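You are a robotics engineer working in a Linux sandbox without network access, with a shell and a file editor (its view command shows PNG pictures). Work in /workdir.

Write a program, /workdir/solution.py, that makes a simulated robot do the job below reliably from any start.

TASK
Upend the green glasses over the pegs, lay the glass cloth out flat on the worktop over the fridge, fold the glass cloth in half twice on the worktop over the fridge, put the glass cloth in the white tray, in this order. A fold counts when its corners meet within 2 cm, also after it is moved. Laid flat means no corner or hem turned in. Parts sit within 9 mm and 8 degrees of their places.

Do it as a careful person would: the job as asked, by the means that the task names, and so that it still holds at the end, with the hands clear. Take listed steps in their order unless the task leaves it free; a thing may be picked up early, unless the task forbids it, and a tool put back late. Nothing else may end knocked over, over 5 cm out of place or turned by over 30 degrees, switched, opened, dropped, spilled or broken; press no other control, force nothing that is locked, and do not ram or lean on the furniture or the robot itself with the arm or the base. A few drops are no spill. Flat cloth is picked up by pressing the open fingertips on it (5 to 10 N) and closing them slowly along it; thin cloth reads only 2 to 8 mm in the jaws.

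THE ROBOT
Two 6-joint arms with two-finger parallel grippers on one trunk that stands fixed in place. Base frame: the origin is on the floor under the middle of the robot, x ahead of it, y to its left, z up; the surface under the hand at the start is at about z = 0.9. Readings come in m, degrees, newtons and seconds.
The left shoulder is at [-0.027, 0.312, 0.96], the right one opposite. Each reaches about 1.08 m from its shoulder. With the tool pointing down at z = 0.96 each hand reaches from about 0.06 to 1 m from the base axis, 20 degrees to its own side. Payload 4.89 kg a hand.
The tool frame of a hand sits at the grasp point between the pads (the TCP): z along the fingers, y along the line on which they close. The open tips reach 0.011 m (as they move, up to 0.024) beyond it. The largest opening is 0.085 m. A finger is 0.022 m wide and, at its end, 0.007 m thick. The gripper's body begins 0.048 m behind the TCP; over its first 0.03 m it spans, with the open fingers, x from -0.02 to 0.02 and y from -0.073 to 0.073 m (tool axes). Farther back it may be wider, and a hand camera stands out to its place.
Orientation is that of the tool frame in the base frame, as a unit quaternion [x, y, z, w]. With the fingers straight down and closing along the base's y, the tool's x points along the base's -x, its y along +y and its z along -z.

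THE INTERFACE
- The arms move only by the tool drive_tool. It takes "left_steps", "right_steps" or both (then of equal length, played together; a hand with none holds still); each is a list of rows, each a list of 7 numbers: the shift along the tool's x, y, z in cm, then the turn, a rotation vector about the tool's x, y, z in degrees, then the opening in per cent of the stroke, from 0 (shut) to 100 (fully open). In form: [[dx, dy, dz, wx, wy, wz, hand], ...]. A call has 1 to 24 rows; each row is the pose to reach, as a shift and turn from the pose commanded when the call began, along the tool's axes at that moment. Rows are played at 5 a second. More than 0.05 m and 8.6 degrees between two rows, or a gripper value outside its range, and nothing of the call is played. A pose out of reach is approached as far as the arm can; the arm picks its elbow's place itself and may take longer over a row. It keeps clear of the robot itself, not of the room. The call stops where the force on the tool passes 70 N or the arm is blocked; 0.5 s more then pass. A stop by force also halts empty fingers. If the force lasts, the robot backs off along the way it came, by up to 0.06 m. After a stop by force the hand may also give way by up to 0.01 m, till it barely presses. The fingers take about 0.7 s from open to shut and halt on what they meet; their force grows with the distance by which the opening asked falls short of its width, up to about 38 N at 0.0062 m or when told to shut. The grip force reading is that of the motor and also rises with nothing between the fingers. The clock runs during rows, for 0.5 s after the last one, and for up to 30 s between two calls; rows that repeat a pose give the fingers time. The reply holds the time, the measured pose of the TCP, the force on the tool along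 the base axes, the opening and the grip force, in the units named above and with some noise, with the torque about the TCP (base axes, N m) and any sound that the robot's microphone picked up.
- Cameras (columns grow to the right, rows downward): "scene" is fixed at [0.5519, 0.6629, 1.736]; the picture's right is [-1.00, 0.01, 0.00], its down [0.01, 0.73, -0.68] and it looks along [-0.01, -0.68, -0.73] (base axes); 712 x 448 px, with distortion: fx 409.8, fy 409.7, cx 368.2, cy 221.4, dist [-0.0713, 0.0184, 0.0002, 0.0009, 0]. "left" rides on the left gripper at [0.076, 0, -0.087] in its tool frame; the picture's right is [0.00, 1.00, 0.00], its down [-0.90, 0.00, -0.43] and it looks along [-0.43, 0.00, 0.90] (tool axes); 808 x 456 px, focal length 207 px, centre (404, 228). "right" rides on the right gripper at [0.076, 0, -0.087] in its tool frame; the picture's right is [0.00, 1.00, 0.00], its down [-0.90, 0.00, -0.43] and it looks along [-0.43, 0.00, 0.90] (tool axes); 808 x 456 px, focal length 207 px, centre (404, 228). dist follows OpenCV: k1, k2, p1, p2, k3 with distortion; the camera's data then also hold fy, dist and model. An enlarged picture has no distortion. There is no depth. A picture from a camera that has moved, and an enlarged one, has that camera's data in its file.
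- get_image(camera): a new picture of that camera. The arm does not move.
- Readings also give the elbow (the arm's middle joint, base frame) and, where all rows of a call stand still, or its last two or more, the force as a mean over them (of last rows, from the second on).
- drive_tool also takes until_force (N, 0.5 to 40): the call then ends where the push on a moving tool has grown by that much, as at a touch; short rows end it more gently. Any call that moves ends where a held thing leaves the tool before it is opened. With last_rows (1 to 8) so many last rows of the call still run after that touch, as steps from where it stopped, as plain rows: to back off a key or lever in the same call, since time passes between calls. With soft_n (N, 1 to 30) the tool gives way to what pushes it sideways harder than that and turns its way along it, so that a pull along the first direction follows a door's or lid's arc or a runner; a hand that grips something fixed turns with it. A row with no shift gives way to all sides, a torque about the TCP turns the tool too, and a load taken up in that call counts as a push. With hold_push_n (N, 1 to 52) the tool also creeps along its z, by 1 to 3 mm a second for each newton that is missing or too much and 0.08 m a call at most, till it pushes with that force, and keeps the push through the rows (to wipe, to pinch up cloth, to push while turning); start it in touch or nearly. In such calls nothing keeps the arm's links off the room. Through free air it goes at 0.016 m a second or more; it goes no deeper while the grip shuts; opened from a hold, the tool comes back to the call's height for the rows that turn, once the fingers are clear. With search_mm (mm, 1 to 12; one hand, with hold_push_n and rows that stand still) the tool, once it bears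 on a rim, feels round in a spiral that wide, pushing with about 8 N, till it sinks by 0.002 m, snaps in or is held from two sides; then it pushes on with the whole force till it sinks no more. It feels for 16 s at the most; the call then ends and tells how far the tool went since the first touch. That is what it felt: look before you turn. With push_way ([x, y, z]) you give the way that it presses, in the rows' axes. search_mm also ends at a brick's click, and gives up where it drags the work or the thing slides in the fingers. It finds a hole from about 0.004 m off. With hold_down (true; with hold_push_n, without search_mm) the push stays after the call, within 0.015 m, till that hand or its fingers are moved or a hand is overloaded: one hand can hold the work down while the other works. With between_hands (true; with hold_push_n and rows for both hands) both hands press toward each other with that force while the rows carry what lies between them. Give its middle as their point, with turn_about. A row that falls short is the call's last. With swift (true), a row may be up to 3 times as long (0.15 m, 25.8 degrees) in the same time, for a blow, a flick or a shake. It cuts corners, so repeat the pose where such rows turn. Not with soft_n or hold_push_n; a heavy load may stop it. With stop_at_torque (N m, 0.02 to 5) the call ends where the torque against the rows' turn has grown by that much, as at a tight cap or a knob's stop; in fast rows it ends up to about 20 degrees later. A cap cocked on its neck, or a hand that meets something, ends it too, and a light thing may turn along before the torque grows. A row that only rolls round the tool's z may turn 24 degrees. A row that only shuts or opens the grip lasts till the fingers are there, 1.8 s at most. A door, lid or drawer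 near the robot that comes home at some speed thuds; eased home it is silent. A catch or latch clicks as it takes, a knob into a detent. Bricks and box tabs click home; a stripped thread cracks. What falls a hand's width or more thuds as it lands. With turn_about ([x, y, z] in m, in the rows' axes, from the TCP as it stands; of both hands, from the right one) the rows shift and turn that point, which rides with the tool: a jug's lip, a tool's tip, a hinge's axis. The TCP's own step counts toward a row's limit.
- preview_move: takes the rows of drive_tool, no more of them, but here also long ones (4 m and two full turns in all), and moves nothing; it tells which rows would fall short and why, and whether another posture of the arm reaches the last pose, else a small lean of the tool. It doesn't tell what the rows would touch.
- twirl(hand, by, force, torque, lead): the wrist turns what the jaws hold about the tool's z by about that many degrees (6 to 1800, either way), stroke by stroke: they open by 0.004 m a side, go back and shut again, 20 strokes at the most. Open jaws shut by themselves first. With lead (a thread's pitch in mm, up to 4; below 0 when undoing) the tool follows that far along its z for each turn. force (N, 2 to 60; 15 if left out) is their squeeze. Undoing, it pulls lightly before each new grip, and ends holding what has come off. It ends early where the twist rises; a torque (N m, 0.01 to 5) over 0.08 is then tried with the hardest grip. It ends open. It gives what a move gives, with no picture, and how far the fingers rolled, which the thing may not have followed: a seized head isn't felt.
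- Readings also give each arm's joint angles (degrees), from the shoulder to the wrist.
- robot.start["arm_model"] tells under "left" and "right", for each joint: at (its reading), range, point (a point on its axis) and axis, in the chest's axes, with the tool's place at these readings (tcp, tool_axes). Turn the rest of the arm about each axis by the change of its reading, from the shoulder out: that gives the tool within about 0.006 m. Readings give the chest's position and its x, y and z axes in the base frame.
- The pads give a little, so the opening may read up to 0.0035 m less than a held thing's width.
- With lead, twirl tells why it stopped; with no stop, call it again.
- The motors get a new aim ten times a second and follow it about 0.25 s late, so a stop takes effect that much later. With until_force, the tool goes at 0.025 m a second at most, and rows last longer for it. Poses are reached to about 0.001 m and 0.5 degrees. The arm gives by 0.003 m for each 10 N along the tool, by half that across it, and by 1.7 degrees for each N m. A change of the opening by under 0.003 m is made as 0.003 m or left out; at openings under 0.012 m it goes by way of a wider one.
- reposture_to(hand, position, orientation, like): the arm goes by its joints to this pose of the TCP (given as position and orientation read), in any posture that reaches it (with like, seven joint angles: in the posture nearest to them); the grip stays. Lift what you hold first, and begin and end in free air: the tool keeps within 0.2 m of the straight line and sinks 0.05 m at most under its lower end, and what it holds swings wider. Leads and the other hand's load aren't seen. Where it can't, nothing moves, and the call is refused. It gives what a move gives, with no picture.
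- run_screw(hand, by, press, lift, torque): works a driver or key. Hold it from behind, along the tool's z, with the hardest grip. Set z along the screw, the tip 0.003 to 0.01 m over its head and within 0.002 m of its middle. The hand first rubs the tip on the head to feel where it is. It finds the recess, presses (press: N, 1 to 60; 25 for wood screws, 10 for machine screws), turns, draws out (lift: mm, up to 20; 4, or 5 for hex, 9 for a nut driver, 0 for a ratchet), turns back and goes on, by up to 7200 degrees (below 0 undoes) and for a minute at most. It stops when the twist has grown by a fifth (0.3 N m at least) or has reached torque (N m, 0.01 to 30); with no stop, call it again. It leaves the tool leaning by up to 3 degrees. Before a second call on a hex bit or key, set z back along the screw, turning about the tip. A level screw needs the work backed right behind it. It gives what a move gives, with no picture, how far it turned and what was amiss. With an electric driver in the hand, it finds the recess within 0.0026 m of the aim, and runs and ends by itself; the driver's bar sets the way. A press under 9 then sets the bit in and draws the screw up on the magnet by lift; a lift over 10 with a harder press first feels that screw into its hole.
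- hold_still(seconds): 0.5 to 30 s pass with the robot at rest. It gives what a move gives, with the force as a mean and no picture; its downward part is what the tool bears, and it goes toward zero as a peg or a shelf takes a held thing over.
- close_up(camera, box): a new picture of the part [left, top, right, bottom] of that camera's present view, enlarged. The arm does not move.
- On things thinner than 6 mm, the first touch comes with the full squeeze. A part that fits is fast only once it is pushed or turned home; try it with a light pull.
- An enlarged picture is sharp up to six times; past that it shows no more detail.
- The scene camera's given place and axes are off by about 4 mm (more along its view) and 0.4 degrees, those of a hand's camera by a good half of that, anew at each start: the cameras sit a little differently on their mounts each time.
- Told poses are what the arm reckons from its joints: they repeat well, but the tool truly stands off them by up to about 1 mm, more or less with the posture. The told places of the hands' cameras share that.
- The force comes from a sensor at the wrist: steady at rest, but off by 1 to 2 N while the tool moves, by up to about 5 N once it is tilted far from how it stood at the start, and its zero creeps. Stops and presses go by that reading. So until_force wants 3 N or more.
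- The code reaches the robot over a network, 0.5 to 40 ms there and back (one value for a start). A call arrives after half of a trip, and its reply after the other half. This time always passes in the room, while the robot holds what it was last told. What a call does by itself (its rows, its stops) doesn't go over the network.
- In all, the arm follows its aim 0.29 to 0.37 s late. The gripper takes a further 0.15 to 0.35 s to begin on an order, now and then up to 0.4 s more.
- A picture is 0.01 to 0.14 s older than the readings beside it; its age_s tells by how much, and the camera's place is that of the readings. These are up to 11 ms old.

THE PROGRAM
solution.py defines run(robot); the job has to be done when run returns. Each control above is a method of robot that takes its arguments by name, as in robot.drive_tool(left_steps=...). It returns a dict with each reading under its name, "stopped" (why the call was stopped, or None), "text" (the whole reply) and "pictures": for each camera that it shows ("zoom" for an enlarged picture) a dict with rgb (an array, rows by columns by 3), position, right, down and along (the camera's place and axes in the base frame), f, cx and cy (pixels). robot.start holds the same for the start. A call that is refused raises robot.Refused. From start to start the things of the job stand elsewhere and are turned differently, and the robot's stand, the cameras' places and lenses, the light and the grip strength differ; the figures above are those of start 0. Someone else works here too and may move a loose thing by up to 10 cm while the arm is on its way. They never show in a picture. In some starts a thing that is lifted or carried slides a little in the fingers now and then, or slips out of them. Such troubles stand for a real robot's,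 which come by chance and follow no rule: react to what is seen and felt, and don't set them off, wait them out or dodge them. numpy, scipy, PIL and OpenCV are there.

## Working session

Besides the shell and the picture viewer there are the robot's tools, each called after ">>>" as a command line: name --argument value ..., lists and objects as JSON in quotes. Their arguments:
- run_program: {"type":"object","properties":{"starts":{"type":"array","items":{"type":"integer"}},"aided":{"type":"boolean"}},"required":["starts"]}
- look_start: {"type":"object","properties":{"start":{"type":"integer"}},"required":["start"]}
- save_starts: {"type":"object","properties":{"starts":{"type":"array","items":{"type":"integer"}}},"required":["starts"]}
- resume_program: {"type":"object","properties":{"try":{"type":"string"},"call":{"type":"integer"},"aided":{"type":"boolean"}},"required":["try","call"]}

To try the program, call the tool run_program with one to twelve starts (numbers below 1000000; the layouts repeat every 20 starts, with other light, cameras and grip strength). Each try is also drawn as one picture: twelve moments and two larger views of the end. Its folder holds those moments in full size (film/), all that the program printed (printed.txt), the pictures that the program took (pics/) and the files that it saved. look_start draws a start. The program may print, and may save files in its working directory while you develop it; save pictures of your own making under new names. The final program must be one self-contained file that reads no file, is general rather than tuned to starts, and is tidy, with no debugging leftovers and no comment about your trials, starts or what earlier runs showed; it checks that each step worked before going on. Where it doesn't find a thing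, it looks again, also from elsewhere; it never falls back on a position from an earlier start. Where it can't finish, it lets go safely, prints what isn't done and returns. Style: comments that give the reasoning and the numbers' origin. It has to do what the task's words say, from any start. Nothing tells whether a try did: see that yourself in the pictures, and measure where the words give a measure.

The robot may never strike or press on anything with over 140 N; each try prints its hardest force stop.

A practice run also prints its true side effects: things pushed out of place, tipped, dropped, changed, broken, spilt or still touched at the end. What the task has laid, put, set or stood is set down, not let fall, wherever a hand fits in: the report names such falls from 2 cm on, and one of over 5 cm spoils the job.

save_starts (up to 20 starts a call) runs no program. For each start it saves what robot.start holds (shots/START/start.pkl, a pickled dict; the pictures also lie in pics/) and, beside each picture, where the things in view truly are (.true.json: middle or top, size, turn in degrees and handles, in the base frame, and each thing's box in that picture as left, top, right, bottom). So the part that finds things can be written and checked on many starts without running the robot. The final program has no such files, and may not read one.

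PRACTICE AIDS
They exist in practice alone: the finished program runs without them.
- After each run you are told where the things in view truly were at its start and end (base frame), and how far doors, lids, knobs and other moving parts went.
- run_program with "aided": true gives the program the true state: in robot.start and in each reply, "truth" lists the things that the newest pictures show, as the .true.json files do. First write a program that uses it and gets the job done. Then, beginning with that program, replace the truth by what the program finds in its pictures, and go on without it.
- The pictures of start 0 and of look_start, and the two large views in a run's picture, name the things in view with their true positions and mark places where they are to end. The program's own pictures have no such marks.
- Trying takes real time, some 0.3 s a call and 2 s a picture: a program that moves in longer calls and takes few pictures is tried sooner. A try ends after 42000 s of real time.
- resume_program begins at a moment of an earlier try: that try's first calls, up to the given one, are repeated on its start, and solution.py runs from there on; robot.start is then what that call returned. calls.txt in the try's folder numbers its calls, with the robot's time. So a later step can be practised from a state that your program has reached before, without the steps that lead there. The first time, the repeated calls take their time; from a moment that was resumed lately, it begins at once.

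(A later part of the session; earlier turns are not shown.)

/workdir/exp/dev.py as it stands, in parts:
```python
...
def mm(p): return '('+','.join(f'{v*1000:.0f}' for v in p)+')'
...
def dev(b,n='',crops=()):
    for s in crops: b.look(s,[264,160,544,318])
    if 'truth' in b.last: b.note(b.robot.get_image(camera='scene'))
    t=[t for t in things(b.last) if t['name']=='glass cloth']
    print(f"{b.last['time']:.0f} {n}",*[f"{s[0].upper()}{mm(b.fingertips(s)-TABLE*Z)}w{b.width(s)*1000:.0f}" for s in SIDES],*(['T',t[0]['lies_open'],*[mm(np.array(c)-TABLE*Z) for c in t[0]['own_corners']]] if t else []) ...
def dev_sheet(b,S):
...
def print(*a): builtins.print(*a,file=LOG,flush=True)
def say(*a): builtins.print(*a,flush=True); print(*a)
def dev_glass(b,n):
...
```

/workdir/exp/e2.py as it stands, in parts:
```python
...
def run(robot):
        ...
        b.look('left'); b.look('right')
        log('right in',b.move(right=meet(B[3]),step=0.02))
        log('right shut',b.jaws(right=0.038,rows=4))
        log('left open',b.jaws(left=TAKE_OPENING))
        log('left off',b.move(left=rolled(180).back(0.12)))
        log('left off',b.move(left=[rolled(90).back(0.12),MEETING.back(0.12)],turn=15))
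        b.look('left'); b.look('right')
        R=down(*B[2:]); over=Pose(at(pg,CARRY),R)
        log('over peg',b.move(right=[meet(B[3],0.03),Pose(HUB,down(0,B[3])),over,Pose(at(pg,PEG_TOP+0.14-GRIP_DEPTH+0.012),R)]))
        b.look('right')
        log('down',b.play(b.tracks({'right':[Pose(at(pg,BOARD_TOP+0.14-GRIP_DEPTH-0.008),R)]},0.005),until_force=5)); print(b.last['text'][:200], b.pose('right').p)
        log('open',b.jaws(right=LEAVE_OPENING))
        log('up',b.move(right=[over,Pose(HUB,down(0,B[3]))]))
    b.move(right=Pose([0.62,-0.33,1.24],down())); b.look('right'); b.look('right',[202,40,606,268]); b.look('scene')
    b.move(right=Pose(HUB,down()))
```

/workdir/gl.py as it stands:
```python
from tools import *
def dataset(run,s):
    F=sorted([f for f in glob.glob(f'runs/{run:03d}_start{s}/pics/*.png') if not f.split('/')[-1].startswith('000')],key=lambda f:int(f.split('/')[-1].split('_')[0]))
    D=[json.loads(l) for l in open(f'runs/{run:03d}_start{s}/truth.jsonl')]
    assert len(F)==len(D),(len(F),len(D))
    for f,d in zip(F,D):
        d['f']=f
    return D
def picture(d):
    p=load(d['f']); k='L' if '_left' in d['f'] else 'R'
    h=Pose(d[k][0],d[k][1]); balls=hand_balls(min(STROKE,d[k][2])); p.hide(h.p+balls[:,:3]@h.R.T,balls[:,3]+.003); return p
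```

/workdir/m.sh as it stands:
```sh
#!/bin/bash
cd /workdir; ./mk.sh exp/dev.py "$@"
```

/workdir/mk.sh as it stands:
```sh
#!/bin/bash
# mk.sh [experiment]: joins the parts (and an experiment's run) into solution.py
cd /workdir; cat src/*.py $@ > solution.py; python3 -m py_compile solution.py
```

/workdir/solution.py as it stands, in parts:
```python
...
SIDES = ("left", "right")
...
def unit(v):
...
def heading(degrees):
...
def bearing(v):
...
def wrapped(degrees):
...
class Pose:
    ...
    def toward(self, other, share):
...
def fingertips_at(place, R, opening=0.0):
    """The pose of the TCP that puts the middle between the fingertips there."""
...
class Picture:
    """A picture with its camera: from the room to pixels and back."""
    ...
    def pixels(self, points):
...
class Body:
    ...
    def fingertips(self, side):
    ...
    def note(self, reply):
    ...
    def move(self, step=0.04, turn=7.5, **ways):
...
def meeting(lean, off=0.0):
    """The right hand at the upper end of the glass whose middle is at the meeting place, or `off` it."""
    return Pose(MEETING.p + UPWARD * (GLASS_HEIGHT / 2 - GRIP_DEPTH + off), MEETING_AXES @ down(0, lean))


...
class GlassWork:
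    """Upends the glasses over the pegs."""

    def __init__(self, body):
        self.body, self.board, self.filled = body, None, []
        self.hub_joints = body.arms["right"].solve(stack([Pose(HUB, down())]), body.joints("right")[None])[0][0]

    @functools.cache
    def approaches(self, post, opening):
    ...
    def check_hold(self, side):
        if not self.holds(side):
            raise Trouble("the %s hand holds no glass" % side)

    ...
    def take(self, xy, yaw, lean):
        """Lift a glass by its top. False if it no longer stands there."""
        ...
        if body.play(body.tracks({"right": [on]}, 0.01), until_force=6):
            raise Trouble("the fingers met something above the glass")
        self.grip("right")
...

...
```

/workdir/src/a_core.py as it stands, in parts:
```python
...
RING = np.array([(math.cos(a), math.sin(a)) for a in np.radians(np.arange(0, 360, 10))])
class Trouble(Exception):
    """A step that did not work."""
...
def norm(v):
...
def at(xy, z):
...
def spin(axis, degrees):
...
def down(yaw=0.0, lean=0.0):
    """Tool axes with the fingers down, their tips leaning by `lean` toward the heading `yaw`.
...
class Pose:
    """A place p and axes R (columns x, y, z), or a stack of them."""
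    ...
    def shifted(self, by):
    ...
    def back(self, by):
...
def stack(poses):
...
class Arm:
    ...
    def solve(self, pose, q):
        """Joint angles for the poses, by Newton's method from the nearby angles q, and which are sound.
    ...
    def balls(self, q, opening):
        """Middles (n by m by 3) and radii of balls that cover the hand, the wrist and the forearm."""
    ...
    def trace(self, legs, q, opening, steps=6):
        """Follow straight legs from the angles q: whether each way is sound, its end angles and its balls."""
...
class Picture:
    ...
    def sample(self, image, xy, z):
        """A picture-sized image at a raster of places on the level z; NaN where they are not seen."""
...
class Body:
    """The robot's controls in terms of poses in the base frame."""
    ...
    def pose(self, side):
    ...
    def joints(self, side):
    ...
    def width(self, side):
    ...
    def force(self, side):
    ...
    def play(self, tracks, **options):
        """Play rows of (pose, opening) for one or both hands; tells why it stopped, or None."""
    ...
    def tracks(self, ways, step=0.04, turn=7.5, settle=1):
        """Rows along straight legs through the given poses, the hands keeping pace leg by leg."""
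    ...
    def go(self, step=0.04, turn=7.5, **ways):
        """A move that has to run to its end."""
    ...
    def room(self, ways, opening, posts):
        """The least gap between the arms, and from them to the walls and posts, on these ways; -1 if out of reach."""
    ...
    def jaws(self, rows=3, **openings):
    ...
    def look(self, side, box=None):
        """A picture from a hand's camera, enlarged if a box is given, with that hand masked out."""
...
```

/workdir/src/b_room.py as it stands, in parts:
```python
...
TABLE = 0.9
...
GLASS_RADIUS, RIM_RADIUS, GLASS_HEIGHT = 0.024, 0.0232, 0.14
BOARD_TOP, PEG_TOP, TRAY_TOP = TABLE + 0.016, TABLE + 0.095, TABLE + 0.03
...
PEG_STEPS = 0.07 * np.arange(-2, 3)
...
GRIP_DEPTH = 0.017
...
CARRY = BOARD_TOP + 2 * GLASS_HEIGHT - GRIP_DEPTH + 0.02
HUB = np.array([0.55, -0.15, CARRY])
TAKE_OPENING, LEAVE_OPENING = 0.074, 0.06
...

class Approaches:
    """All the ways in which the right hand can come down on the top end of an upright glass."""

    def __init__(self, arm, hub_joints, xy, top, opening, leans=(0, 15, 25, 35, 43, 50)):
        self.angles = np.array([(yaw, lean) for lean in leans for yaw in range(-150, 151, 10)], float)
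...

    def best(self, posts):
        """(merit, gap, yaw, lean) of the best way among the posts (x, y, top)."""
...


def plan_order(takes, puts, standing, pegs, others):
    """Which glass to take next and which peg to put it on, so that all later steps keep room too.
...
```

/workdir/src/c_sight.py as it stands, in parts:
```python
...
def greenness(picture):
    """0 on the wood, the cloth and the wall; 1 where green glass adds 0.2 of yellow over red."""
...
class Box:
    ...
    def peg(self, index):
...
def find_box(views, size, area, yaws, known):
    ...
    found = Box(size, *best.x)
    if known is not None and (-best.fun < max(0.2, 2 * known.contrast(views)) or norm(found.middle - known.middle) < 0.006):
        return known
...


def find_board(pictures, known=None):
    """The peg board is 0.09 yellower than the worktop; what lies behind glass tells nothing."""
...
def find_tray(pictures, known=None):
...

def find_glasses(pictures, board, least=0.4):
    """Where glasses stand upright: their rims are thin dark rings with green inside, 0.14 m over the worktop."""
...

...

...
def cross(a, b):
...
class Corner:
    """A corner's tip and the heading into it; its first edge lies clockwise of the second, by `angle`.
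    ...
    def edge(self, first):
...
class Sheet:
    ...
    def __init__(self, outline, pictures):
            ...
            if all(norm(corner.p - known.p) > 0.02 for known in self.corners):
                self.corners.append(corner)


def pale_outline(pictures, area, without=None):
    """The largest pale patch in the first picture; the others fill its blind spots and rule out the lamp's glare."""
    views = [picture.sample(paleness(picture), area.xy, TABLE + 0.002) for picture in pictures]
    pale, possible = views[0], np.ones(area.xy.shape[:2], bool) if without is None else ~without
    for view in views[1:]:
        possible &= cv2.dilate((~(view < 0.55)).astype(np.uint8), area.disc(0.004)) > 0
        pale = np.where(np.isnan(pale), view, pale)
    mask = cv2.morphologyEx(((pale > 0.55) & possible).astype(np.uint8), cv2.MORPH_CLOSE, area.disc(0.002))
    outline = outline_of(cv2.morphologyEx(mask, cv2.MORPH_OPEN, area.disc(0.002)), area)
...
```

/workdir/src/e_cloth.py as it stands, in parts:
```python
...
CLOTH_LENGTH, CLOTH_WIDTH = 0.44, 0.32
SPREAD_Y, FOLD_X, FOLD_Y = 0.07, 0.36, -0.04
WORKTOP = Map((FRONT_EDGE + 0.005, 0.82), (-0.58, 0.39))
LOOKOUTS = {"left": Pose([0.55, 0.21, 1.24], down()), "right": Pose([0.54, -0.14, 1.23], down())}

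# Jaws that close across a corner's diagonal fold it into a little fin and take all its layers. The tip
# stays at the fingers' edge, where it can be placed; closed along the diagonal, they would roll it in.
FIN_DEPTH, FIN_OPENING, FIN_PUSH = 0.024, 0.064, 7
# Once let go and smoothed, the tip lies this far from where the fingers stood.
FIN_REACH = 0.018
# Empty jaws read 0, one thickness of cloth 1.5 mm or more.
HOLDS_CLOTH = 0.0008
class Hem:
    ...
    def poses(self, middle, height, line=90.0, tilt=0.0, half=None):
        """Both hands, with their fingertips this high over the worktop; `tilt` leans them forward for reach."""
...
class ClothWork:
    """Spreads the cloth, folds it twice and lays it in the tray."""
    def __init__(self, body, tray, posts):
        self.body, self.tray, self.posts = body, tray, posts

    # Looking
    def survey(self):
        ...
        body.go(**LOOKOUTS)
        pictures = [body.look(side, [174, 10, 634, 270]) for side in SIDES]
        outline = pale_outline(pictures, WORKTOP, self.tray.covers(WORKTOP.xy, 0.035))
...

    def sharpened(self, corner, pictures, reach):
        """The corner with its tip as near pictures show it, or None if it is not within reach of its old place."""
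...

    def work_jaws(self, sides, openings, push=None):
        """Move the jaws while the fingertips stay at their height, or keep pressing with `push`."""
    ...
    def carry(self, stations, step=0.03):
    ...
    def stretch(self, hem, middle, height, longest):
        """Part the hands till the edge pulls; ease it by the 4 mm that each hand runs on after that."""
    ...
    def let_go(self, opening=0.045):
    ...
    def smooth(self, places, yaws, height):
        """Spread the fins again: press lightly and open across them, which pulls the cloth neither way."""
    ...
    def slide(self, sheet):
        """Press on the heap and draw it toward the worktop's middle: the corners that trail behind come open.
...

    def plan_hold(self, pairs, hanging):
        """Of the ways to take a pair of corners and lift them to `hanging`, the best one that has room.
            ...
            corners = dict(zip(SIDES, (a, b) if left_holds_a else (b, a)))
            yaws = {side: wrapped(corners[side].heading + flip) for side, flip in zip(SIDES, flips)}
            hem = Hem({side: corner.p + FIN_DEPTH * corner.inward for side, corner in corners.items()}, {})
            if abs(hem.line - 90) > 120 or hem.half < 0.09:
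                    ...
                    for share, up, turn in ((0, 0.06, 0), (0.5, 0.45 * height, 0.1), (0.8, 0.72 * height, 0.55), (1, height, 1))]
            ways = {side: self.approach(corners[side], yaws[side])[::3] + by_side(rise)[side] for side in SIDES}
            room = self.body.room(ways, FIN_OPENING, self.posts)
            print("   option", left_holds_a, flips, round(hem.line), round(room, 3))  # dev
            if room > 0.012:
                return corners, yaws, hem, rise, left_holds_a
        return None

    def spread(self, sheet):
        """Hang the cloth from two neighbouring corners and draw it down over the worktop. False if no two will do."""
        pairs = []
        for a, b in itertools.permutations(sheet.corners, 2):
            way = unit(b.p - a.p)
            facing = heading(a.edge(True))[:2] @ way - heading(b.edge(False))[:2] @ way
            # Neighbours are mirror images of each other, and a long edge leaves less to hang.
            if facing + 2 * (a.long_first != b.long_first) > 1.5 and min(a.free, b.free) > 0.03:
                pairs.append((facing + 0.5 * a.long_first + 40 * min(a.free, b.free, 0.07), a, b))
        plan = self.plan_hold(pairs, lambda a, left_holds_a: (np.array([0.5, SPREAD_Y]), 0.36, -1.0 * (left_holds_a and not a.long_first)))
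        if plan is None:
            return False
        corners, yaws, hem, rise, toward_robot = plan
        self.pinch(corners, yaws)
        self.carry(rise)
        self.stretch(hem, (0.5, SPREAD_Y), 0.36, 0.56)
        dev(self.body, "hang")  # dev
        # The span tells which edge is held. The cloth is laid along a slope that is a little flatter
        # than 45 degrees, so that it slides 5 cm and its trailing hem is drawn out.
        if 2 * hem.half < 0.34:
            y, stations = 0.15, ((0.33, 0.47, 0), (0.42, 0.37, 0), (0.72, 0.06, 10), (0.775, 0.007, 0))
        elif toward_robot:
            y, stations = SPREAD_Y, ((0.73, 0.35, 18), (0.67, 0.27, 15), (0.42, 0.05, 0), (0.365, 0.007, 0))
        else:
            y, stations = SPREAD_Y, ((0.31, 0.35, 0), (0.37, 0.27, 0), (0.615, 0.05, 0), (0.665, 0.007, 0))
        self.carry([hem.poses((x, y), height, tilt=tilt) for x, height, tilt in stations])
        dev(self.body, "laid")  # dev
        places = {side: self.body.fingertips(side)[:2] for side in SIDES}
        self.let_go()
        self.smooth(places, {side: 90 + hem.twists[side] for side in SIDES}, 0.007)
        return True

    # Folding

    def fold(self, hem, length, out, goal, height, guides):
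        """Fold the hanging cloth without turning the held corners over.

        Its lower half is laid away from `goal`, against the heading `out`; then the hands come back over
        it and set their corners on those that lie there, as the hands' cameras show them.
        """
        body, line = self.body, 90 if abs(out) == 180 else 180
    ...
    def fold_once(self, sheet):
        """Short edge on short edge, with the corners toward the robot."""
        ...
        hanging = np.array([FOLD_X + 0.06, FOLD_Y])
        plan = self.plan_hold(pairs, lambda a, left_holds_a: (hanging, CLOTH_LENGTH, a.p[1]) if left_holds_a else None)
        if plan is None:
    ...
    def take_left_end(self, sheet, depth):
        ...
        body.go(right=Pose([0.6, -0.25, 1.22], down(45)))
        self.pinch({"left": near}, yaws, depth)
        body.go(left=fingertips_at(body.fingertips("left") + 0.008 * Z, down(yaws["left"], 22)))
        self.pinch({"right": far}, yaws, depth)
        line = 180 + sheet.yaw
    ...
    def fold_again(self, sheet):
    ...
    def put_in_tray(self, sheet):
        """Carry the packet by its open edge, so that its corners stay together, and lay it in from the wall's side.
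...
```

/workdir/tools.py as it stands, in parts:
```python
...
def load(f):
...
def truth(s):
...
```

```bash
cd /workdir && python3 - <<'E'
s=open('src/c_sight.py').read()
s=s.replace("def find_glasses(pictures, board, least=0.4):","def find_glasses(pictures, board, least=0.42):")
s=s.replace("norm(found.middle - known.middle) < 0.006","norm(found.middle - known.middle) < 0.012")
open('src/c_sight.py','w').write(s)
s=open('src/b_room.py').read()
s=s.replace("class Approaches:","LEANS = 0, 15, 25, 35, 43, 50\n\n\nclass Approaches:").replace("leans=(0, 15, 25, 35, 43, 50)","leans")
s=s.replace("HUB = np.array([0.55, -0.15, CARRY])","HUB = np.array([0.55, -0.15, CARRY])")
open('src/b_room.py','w').write(s)
E
cat > src/d_glass.py <<'E'


# One hand cannot upend a glass between its neighbours and the wall. So the right hand lifts it by its
# top, the left one takes its middle here and rolls it over, and the right one takes it back by its foot.
# At this height the turning glass and both hands pass over any glass that still stands.
MEETING = Pose([0.55, -0.02, 1.125], down(-70, 52))
UPWARD = -MEETING.R[:, 0]
MEETING_AXES = np.array([MEETING.R[:, 1], np.cross(UPWARD, MEETING.R[:, 1]), UPWARD]).T
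# From these two places the right hand's camera sees every rim from nearly above, and the whole board.
GLASS_LOOKOUTS = Pose([0.63, -0.19, 1.23], down()), Pose([0.73, -0.41, 1.21], down())
# 10 mm under the glass's width gives the full squeeze, and little to undo if nothing is there.
GRIP_OPENING = 0.038


def meeting(lean, off=0.0):
    """The right hand at the upper end of the glass whose middle is at the meeting place, or `off` it."""
    return Pose(MEETING.p + UPWARD * (GLASS_HEIGHT / 2 - GRIP_DEPTH + off), MEETING_AXES @ down(0, lean))


def rolled(degrees):
    return Pose(MEETING.p, MEETING.R @ spin(Z, -degrees))


class GlassWork:
    """Upends the glasses over the pegs."""

    def __init__(self, body):
        self.body, self.board, self.filled, self.standing = body, None, [], []
        self.hub_joints = body.arms["right"].solve(stack([Pose(HUB, down())]), body.joints("right")[None])[0][0]

    @functools.cache
    def approaches(self, post, opening, leans=LEANS):
        return Approaches(self.body.arms["right"], self.hub_joints, post, post[2], opening, leans)

    @staticmethod
    def post(xy, level):
        """A glass as (x, y, top), rounded to 4 mm so that the ways worked out for it serve again after the next look."""
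        return (*np.round(xy / 0.004) * 0.004, level + GLASS_HEIGHT)

    def upended(self):
        return [self.post(self.board.peg(j), BOARD_TOP) for j in self.filled]

    def holds(self, side):
        return GRIP_OPENING + 0.003 < self.body.width(side) < 2 * GLASS_RADIUS + 0.006

    def check_hold(self, side):
        if not self.holds(side):
            raise Trouble("the %s hand holds no glass" % side)

    def grip(self, side):
        self.body.jaws(4, **{side: GRIP_OPENING})
        self.check_hold(side)

    def survey(self):
        """Find the board and the upright glasses, and see that those put on the pegs are there."""
        body, pictures = self.body, []
        body.opening["right"] = 0.0
        for lookout in sorted(GLASS_LOOKOUTS, key=lambda lookout: norm(lookout.p - body.aim["right"].p)):
            body.go(right=lookout)
            pictures.append(body.look("right", [144, 0, 664, 294]))
            dev_glass(body, "survey")  # dev
        self.board = find_board(pictures, self.board)
        if self.board is None:
            raise Trouble("the peg board is not in sight")
        self.standing = find_glasses(pictures, self.board)
        greens = [greenness(picture) for picture in pictures]
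        self.filled = [j for j in self.filled if any(
            (picture.sample(green, self.board.peg(j) + 0.01 * RING[None], level) > 1).mean() > 0.5
            for picture, green in zip(pictures, greens) for level in (BOARD_TOP + 0.03, PEG_TOP + 0.02))]
        print("   seen", mm(self.board.middle), round(self.board.yaw, 1), *map(mm, self.standing), self.filled)  # dev

    def take(self, xy, yaw, lean):
        """Lift a glass by its top, looking twice on the way down. False if it no longer stands there."""
        body, R = self.body, down(yaw, lean)
        body.opening["right"] = TAKE_OPENING
        for height in (CARRY, TABLE + GLASS_HEIGHT + 0.05):
            body.go(right=Pose(at(xy, height), R))
            near = [seen for seen in find_glasses([body.look("right")], self.board, 0.28) if norm(seen - xy) < 0.012]
            dev_glass(body, "hover")  # dev
            if not near:
                body.go(right=Pose(at(xy, CARRY), R))
                return False
            # From low down a leaning hand sees the rim too flatly to place it better.
            xy = near[0] if height == CARRY else xy
        on = Pose(at(xy, TABLE + GLASS_HEIGHT - GRIP_DEPTH), R)
        if body.play(body.tracks({"right": [on]}, 0.01), until_force=6):
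            raise Trouble("the fingers met something above the glass")
        self.grip("right")
        body.go(right=[on.shifted(0.02 * Z), Pose(at(xy, CARRY), R), Pose(HUB, down(0, lean))])
        self.check_hold("right")
        return True

    def turn_over(self, lean, new_lean):
        body = self.body
        body.go(right=[meeting(lean, 0.03), meeting(lean)])
        body.go(step=0.025, left=MEETING)
        self.grip("left")
        body.jaws(right=TAKE_OPENING)
        body.go(right=[meeting(lean, 0.09), meeting(new_lean, 0.09)])
        body.go(turn=15, left=[rolled(90), rolled(180)])
        self.check_hold("left")
        body.look("right"); dev_glass(body, "rolled")  # dev
        body.go(step=0.02, right=meeting(new_lean))
        self.grip("right")
        body.jaws(left=TAKE_OPENING)
        body.go(left=rolled(180).back(0.12))
        body.go(turn=15, left=[rolled(90).back(0.12), MEETING.back(0.12)])

    def put(self, peg, lean):
        """Lower the glass over a peg till it stands on the board."""
        body, others = self.body, [self.post(xy, TABLE) for xy in self.standing]
        body.go(right=[meeting(lean, 0.03), Pose(HUB, down(0, lean))])
        for _ in range(4):
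            board, pictures = self.board, [body.look("right")]
            dev_glass(body, "hub")  # dev
            yaw = self.approaches(self.post(board.peg(peg), BOARD_TOP), LEAVE_OPENING, (lean,)).best(others + self.upended())[2]
            over = Pose(at(board.peg(peg), CARRY), down(yaw, lean))
            body.go(right=over)
            self.check_hold("right")
            self.board = find_board(pictures + [body.look("right")], board)
            dev_glass(body, "over peg")  # dev
            if self.board is board:
                seat = BOARD_TOP + GLASS_HEIGHT - GRIP_DEPTH
                # The glass may have slid up to 25 mm either way in the fingers; a touch above that is the peg's head.
                body.go(right=Pose(at(over.p, seat + PEG_TOP - BOARD_TOP + 0.025), over.R))
                touched = body.play(body.tracks({"right": [Pose(at(over.p, seat - 0.03), over.R)]}, 0.005), until_force=5)
                print("   seat", round(1000 * (body.pose("right").p[2] - seat)), body.force("right"), bool(touched))  # dev
                if touched and self.holds("right") and body.pose("right").p[2] < seat + 0.03:
                    body.jaws(right=LEAVE_OPENING)
                    self.filled.append(peg)
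                    body.go(right=over)
                    return
            body.go(right=[over, Pose(HUB, down(0, lean))])
        raise Trouble("the glass does not go over its peg")

    def upend_one(self):
        free = [j for j in range(len(PEG_STEPS)) if j not in self.filled]
        glasses = [self.post(xy, TABLE) for xy in self.standing]
        pegs = [self.post(self.board.peg(j), BOARD_TOP) for j in free]
        takes = [self.approaches(post, TAKE_OPENING) for post in glasses]
        puts = [self.approaches(post, LEAVE_OPENING) for post in pegs]
        i, j = plan_order(takes, puts, glasses, pegs, self.upended())
        others = glasses[:i] + glasses[i + 1:] + self.upended()
        (_, gap, yaw, lean), new_lean = takes[i].best(others), puts[j].best(others)[3]
        print("glass", mm(self.standing[i]), round(gap, 3), yaw, lean, "peg", free[j], np.array(puts[j].best(others)[1:]))  # dev
        if self.take(self.standing.pop(i), yaw, lean):
            self.turn_over(lean, new_lean)
            self.put(free[j], new_lean)

    def upend_all(self):
        body = self.body
        body.opening["left"] = TAKE_OPENING
        body.go(left=[Pose([0.45, 0.2, 1.22], down(-30, 20)), MEETING.back(0.12)])
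        for _ in range(10):
            self.survey()
            if not self.standing or len(self.filled) == len(PEG_STEPS):
                break
            self.upend_one()
        body.go(left=[Pose([0.45, 0.2, 1.22], down(-30, 20)), LOOKOUTS["left"]])
E
cat > t_m.py <<'E'
from tools import *
class R: start=pickle.load(open('shots/0/start.pkl','rb'))
def teleport(b,**P):
    for s,way in P.items():
        ok,q,_=b.arms[s].trace([stack([w]) for w in way],b.joints(s),.07); assert ok[0],s
        a=list(b.last[s+'_joint angles'])
        for i,v in zip(b.arms[s].used,np.degrees(q[0])): a[i]=v
        b.last={**b.last,s+'_joint angles':a,s+'_position':way[-1].p,s+'_orientation':Rotation.from_matrix(way[-1].R).as_quat()}; b.aim[s]=way[-1]
if __name__=='__main__':
  for lean in LEANS:
    b=Body(R); teleport(b,left=[Pose([0.45, 0.2, 1.22], down(-30, 20)), MEETING.back(0.12)],right=[Pose(HUB,down(0,lean))])
    r=[b.room({'right':[meeting(lean,.03),meeting(lean)]},.048,[])]
    teleport(b,right=[meeting(lean,.03),meeting(lean)]); r+=[b.room({'left':[MEETING]},.074,[])]
    teleport(b,left=[MEETING],right=[meeting(lean,.09)]); r+=[b.room({'left':[rolled(90),rolled(180)]},.048,[])]
    teleport(b,left=[rolled(90),rolled(180)]); r+=[b.room({'right':[meeting(lean)]},.074,[])]
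    teleport(b,right=[meeting(lean)],left=[rolled(180).back(.12)]); r+=[b.room({'left':[rolled(90).back(.12),MEETING.back(.12)]},.074,[])]
    low=b.arms['right'].balls(b.joints('right')[None],.07); print(lean,np.round(r,3),(low[0][0,:,2]-low[1]).min().round(3))
  for s in range(20):
    t=find_tray([load(f'shots/{s}/pics/000_right')]); T=truth(s)['tray']; print(t and (((t.middle-T['centre'][:2])*1000).round(0),round(t.yaw-T['yaw'],1)),end=' ')
E
python3 t_m.py
```

```text
0 [0.07  0.02  0.053 0.007 0.048] 1.126
15 [0.07  0.02  0.053 0.008 0.048] 1.125
25 [0.07  0.02  0.053 0.009 0.047] 1.125
35 [0.07  0.02  0.053 0.011 0.046] 1.125
43 [0.07  0.02  0.054 0.013 0.045] 1.125
50 [0.069 0.02  0.055 0.015 0.044] 1.126
(array([ 1., -3.]), np.float64(-0.2)) (array([-1.,  2.]), np.float64(0.1)) (array([-3.,  3.]), np.float64(-0.8)) (array([-1.,  1.]), np.float64(-0.3)) (array([5., 1.]), np.float64(0.3)) (array([1., 1.]), np.float64(0.2)) (array([-2., -2.]), np.float64(0.2)) (array([-3., -0.]), np.float64(-0.1)) (array([0., 1.]), np.float64(-0.4)) (array([-3., -2.]), np.float64(-0.2)) (array([-2.,  2.]), np.float64(0.8)) (array([0., 2.]), np.float64(-0.1)) (array([-4.,  4.]), np.float64(0.1)) (array([-2.,  3.]), np.float64(0.2)) (array([-5., -2.]), np.float64(0.4)) (array([-1., -0.]), np.float64(-0.2)) (array([-4., -1.]), np.float64(-0.7)) (array([0., 5.]), np.float64(0.0)) (array([-4.,  1.]), np.float64(0.4)) (array([-3.,  1.]), np.float64(0.4)) 
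```

```bash
cd /workdir
python3 - <<'E'
s=open('src/e_cloth.py').read()

# grips
old=s[s.index('# Jaws that close across'):s.index('# Once let go and smoothed')]
new='''# Two ways to take a corner, as (the hand's turn against the diagonal, depth along it, opening).
# Closed across the diagonal, the jaws fold it into a little fin and take all its layers; the tip stays
# at the fingers' edge, where it can be placed. Closed along it, they roll it in and leave both hems flat.
FIN, ROLL, PINCH_PUSH = (0, 0.024, 0.064), (90, 0.014, 0.044), 7
SPREAD_GRIP = [ROLL]  # dev
'''
s=s.replace(old,new).replace("FIN_REACH = 0.018","FIN_REACH = 0.021").replace("SPREAD_Y, FOLD_X, FOLD_Y = 0.07, 0.36, -0.04","SPREAD_Y, FOLD_X, FOLD_Y = 0.09, 0.36, -0.04")
s=s.replace('''        self.body, self.tray, self.posts = body, tray, posts
''','''        self.body, self.tray, self.posts, self.last_held = body, tray, posts, []
''')
old=s[s.index('    def survey(self):'):s.index('        pictures = [body.look(side, [174')]
new='''    def withdraw(self):
        """Both hands to their lookouts, each turning the way round that leaves the most room."""
        body, options = self.body, []
        for turns in itertools.product((0, 180), repeat=2):
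            ways = {}
            for side, turn in zip(SIDES, turns):
                raised = body.aim[side].shifted(max(0.0, TABLE + 0.14 - body.aim[side].p[2]) * Z)
                halfway = raised.toward(LOOKOUTS[side], 0.5)
                ways[side] = [raised, Pose(halfway.p, spin(Z, turn) @ halfway.R), LOOKOUTS[side]]
            options.append((min(body.room(ways, 0.03, self.posts), 0.01) - sum(turns) * 1e-5, len(options), ways))
        body.opening.update(left=0.0, right=0.0)
        body.go(**max(options)[2])

    def survey(self):
        """Look at the worktop with both hands' cameras."""
        body = self.body
        self.withdraw()
'''
s=s.replace(old,new)
old=s[s.index('    @staticmethod\n    def approach'):s.index('    def work_jaws')]
new='''    @staticmethod
    def approach(corner, yaw, grip):
        """Two places to look at a corner from, and the place where the fingers come down on it."""
        _, depth, opening = grip
        return [fingertips_at(at(corner.p + inside * corner.inward, TABLE + height), down(yaw), opening)
                for inside, height in ((depth + 0.02, 0.14), (depth + 0.006, 0.085), (depth, 0.025), (depth, 0.006))]

    def pinch(self, corners, yaws, grip):
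        """Look at the corners from close by, then press the open fingers down and close them slowly."""
        body, pictures, opening = self.body, {side: [] for side in corners}, grip[2]
        body.opening.update(dict.fromkeys(corners, opening))
        for station in (0, 1):
            body.go(**{side: self.approach(corner, yaws[side], grip)[station] for side, corner in corners.items()})
            for side in corners:
                pictures[side].insert(0, body.look(side))
        corners = {side: self.sharpened(corner, pictures[side], 0.025) for side, corner in corners.items()}
        if None in corners.values():
            raise Trouble("a corner of the cloth is not where it was")
        body.go(**{side: self.approach(corner, yaws[side], grip)[2:] for side, corner in corners.items()})
        self.work_jaws(corners, [opening] * 4 + [*np.arange(opening - 0.006, 0.011, -0.006), 0, 0], PINCH_PUSH)
        dev(body, "pinched")  # dev
        self.check_hold(corners)

'''
s=s.replace(old,new)
s=s.replace("def plan_hold(self, pairs, hanging):","def plan_hold(self, pairs, grip, hanging):")
s=s.replace("yaws = {side: wrapped(corners[side].heading + flip)","yaws = {side: wrapped(corners[side].heading + grip[0] + flip)")
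s=s.replace("corner.p + FIN_DEPTH * corner.inward for side, corner in corners.items()}, {})","corner.p + grip[1] * corner.inward for side, corner in corners.items()}, {})")
s=s.replace("self.approach(corners[side], yaws[side])[::3]","self.approach(corners[side], yaws[side], grip)[::3]")
s=s.replace("self.body.room(ways, FIN_OPENING, self.posts)","self.body.room(ways, grip[2], self.posts)")
s=s.replace('''            print("   option", left_holds_a, flips, round(hem.line), round(room, 3))  # dev
            if room > 0.012:
''','''            if room > 0.012:
                print("   option", left_holds_a, flips, round(hem.line), round(room, 3))  # dev
''')
old=s[s.index('    def spread(self, sheet):'):s.index('    # Folding')]
new='''    def spread(self, sheet):
        """Hang the cloth from two neighbouring corners and draw it down over the worktop. False if no two will do."""
        body, pairs, grip = self.body, [], SPREAD_GRIP[0]
        for a, b in itertools.permutations(sheet.corners, 2):
            way = unit(b.p - a.p)
            facing = heading(a.edge(True))[:2] @ way - heading(b.edge(False))[:2] @ way
            # Neighbours are mirror images of each other. A long edge leaves less to hang, and what
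            # is still amiss lies along the edge that was not held last.
            if facing + 2 * (a.long_first != b.long_first) > 1.5 and min(a.free, b.free) > 0.03:
                again = sum(norm(corner.p - place) < 0.06 for corner in (a, b) for place in self.last_held)
                pairs.append((facing + a.long_first + 40 * min(a.free, b.free, 0.06) - 0.7 * again, a, b))
        plan = self.plan_hold(pairs, grip, lambda a, left_holds_a: (
            np.array([0.5, SPREAD_Y]), 0.36, -1.0 * (left_holds_a and not a.long_first)))
        if plan is None:
            return False
        corners, yaws, hem, rise, toward_robot = plan
        self.pinch(corners, yaws, grip)
        self.carry(rise)
        self.stretch(hem, (0.5, SPREAD_Y), 0.36, 0.56)
        dev(body, "hang")  # dev
        # The span tells which edge is held. A hem that lands curled under stays so, for cloth clings to
        # cloth; so it is first drawn along while it barely touches, and then laid down at 45 degrees.
        if 2 * hem.half < 0.34:
            toward_robot, y, stations = False, 0.13, ((0.28, 0.45, 0), (0.39, 0.37, 0), (0.72, 0.05, 8), (0.77, 0.007, 0))
        elif toward_robot:
            y, stations = SPREAD_Y, ((0.76, 0.32, 20), (0.63, 0.24, 10), (0.415, 0.05, 0), (0.36, 0.007, 0))
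        else:
            y, stations = SPREAD_Y, ((0.29, 0.32, 0), (0.42, 0.24, 0), (0.635, 0.05, 0), (0.69, 0.007, 0))
        self.carry([hem.poses((x, y), height, tilt=tilt) for x, height, tilt in stations])
        dev(body, "laid")  # dev
        places = {side: body.fingertips(side)[:2] for side in SIDES}
        self.last_held = list(places.values())
        if grip is FIN:
            self.let_go()
            self.smooth(places, {side: 90 + hem.twists[side] for side in SIDES}, 0.007)
            return True
        # The inner finger unrolls each corner on its way out along the diagonal.
        body.jaws(left=0.03, right=0.03)
        outs = {side: np.array([-0.026 if toward_robot else 0.026, sign * 0.026, -0.003]) for side, sign in zip(SIDES, (1, -1))}
        body.go(step=0.01, **{side: body.aim[side].shifted(outs[side]) for side in SIDES})
        return True

    def draw_out(self, sheet):
        """Lift the cloth by one corner, or by its outermost point, and draw it across the worktop to bare others."""
        body = self.body
        rim = sheet.outline[np.argsort(-np.linalg.norm(sheet.outline - sheet.middle, axis=1))[::60]]
        for corner in sorted(sheet.corners, key=lambda corner: -corner.free) + [Corner(p, bearing(sheet.middle - p)) for p in rim]:
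            for (side, sign), flip in itertools.product(zip(SIDES, (1, -1)), (0, 180)):
                yaw, other = wrapped(corner.heading + flip), SIDES[sign > 0]
                end_yaw = wrapped(flip - 90 * sign)
                way = [fingertips_at(at(xy, TABLE + height), down(turn)) for xy, height, turn in (
                    (corner.p, 0.15, yaw), ((0.5, 0.04 - 0.1 * sign), 0.36, end_yaw), ((0.5, 0.04 + 0.26 * sign), 0.007, end_yaw))]
                aside = Pose([0.45, -0.45 * sign, 1.22], down())
                if body.room({side: self.approach(corner, yaw, FIN)[::3] + way, other: [aside]}, FIN[2], self.posts) > 0.012:
                    body.go(**{other: aside})
                    self.pinch({side: corner}, {side: yaw}, FIN)
                    body.go(**{side: way})
                    self.work_jaws([side], np.linspace(0.012, 0.045, 5))
                    return
        raise Trouble("the cloth is out of reach")

    def put_down(self):
        """After a mishap: lower whatever the hands still hold to the worktop, and let go."""
        body = self.body
        body.note(body.robot.hold_still(seconds=0.5))
        holding = [side for side in SIDES if HOLDS_CLOTH < body.width(side) < 0.025 and body.opening[side] == 0]
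        if holding:
            middle = np.mean([body.fingertips(side) for side in holding], 0)
            shift = at(np.clip(middle[:2] + (0.0, 0.2), (0.45, -0.05), (0.6, 0.2)), TABLE + 0.012) - middle
            body.move(**{side: body.aim[side].shifted(shift * (1, 1, side in holding)) for side in SIDES})
            body.jaws(**dict.fromkeys(holding, 0.04))

    def lay_flat(self):
        for _ in range(7):
            sheet = self.survey()
            if sheet.is_flat():
                return sheet
            try:
                if sheet.middle[1] < -0.2:
                    self.slide(sheet)
                elif not self.spread(sheet):
                    self.draw_out(sheet)
            except Trouble as trouble:
                print("   mishap", trouble)  # dev
                self.put_down()
        raise Trouble("the cloth does not come flat")

'''
s=s.replace(old,new)
s=s.replace("plan = self.plan_hold(pairs, lambda a, left_holds_a: (hanging,","plan = self.plan_hold(pairs, FIN, lambda a, left_holds_a: (hanging,")
s=s.replace('''        self.pinch(corners, yaws)
        self.carry(rise)
        self.stretch(hem, hanging''','''        self.pinch(corners, yaws, FIN)
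        self.carry(rise)
        self.stretch(hem, hanging''')
s=s.replace('self.pinch({"left": near}, yaws, depth)','self.pinch({"left": near}, yaws, (0, depth, 0.07))').replace('self.pinch({"right": far}, yaws, depth)','self.pinch({"right": far}, yaws, (0, depth, 0.07))')
open('src/e_cloth.py','w').write(s)

s=open('src/c_sight.py').read()
s=s.replace('''                self.corners.append(corner)

''','''                self.corners.append(corner)

    def is_flat(self):
        """All four corners lie open, and no hem is turned in: the outline keeps to their straight joins."""
        corners = np.array([end.p for end in self.ends])
        dents = [cv2.pointPolygonTest(corners.astype(np.float32), tuple(map(float, p)), True) for p in self.outline[::5]]
        print("   dent", round(1000 * max(dents)), round(1000 * min(dents)))  # dev
        return (len(self.corners) == 4 and self.area > 0.925 * CLOTH_LENGTH * CLOTH_WIDTH and max(dents) < 0.02
                and (corners > (0.325, -0.235)).all() and (corners < (0.815, 0.355)).all())

''',1)
open('src/c_sight.py','w').write(s)

s=open('exp/dev.py').read()
s=s.replace('''*[mm(np.array(c)-TABLE*Z) for c in t[0]['own_corners']]] if t else []))''','''*[mm(np.array(c)-TABLE*Z) for c in t[0]['own_corners']],gaps(t[0]['own_corners'])] if t else []))
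def gaps(C):
    C=np.array(C); d=lambda i,j: round(1000*norm(C[i]-C[j]))
    return f"G {d(0,1)} {d(3,2)} all {max(d(i,j) for i in range(4) for j in range(i))}" if max(d(0,1),d(3,2))<100 else ''
def peek(b,S):
    for e in S.ends:
        s='left' if e.p[1]>.04 else 'right'; u,v=S.pictures[SIDES.index(s)].pixels(at(e.p+.025*e.inward,TABLE))*460/808+(174,10)
        u,v=np.clip(u,70,738),np.clip(v,40,416); b.look(s,[u-68,v-38,u+68,v+38])''')
open('exp/dev.py','w').write(s)
E
cat > exp/e25.py <<'E'
import traceback
def run(robot):
    b=Body(robot); G=GlassWork(b)
    SPREAD_GRIP[0]=(ROLL,FIN)[int(robot.start['pictures']['scene']['position'][0]*1e4)%2]; say('grip',SPREAD_GRIP[0])
    tray=find_tray([Picture(robot.start['pictures']['right'])])
    try:
        G.upend_all(); say('filled',G.filled,len(G.standing))
        W=ClothWork(b,tray,G.upended())
        print('== flat'); S=W.lay_flat(); peek(b,S)
        print('== fold1'); W.fold_once(S); S=W.survey(); peek(b,S)
        print('== fold2'); W.fold_again(S); S=W.survey(); peek(b,S)
        print('== tray'); W.put_in_tray(S)
    except Exception as e:
        say('TROUBLE',repr(e)[:150],round(b.last['time'])); print(traceback.format_exc()[-900:]); print(b.last['text'][:300]); dev(b,'trouble')
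E
./m.sh exp/e25.py && grep -n "FIN_DEPTH\|FIN_OPENING\|FIN_PUSH" solution.py; python3 -m pyflakes solution.py 2>/dev/null | head
```

```text
(no output)
```

```bash
cd /workdir && ls && wc -l src/*.py exp/dev.py exp/e25.py solution.py && cat exp/e25.py && cat m.sh
```

```text
__pycache__
exp
gl.py
m.sh
mk.sh
mont.py
pics
runs
shots
solution.py
src
start0
t_c.py
t_corner.py
t_free.py
t_g.py
t_hand.py
t_m.py
t_p2.py
t_pair.py
t_plan.py
t_s.py
t_tray.py
t_two.py
tools.py
v
   347 src/a_core.py
    79 src/b_room.py
   233 src/c_sight.py
   159 src/d_glass.py
   389 src/e_cloth.py
    39 exp/dev.py
    14 exp/e25.py
  1260 solution.py
  2520 total
import traceback
def run(robot):
    b=Body(robot); G=GlassWork(b)
    SPREAD_GRIP[0]=(ROLL,FIN)[int(robot.start['pictures']['scene']['position'][0]*1e4)%2]; say('grip',SPREAD_GRIP[0])
    tray=find_tray([Picture(robot.start['pictures']['right'])])
    try:
        G.upend_all(); say('filled',G.filled,len(G.standing))
        W=ClothWork(b,tray,G.upended())
        print('== flat'); S=W.lay_flat(); peek(b,S)
        print('== fold1'); W.fold_once(S); S=W.survey(); peek(b,S)
        print('== fold2'); W.fold_again(S); S=W.survey(); peek(b,S)
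        print('== tray'); W.put_in_tray(S)
    except Exception as e:
        say('TROUBLE',repr(e)[:150],round(b.last['time'])); print(traceback.format_exc()[-900:]); print(b.last['text'][:300]); dev(b,'trouble')
#!/bin/bash
cd /workdir; ./mk.sh exp/dev.py "$@"
```

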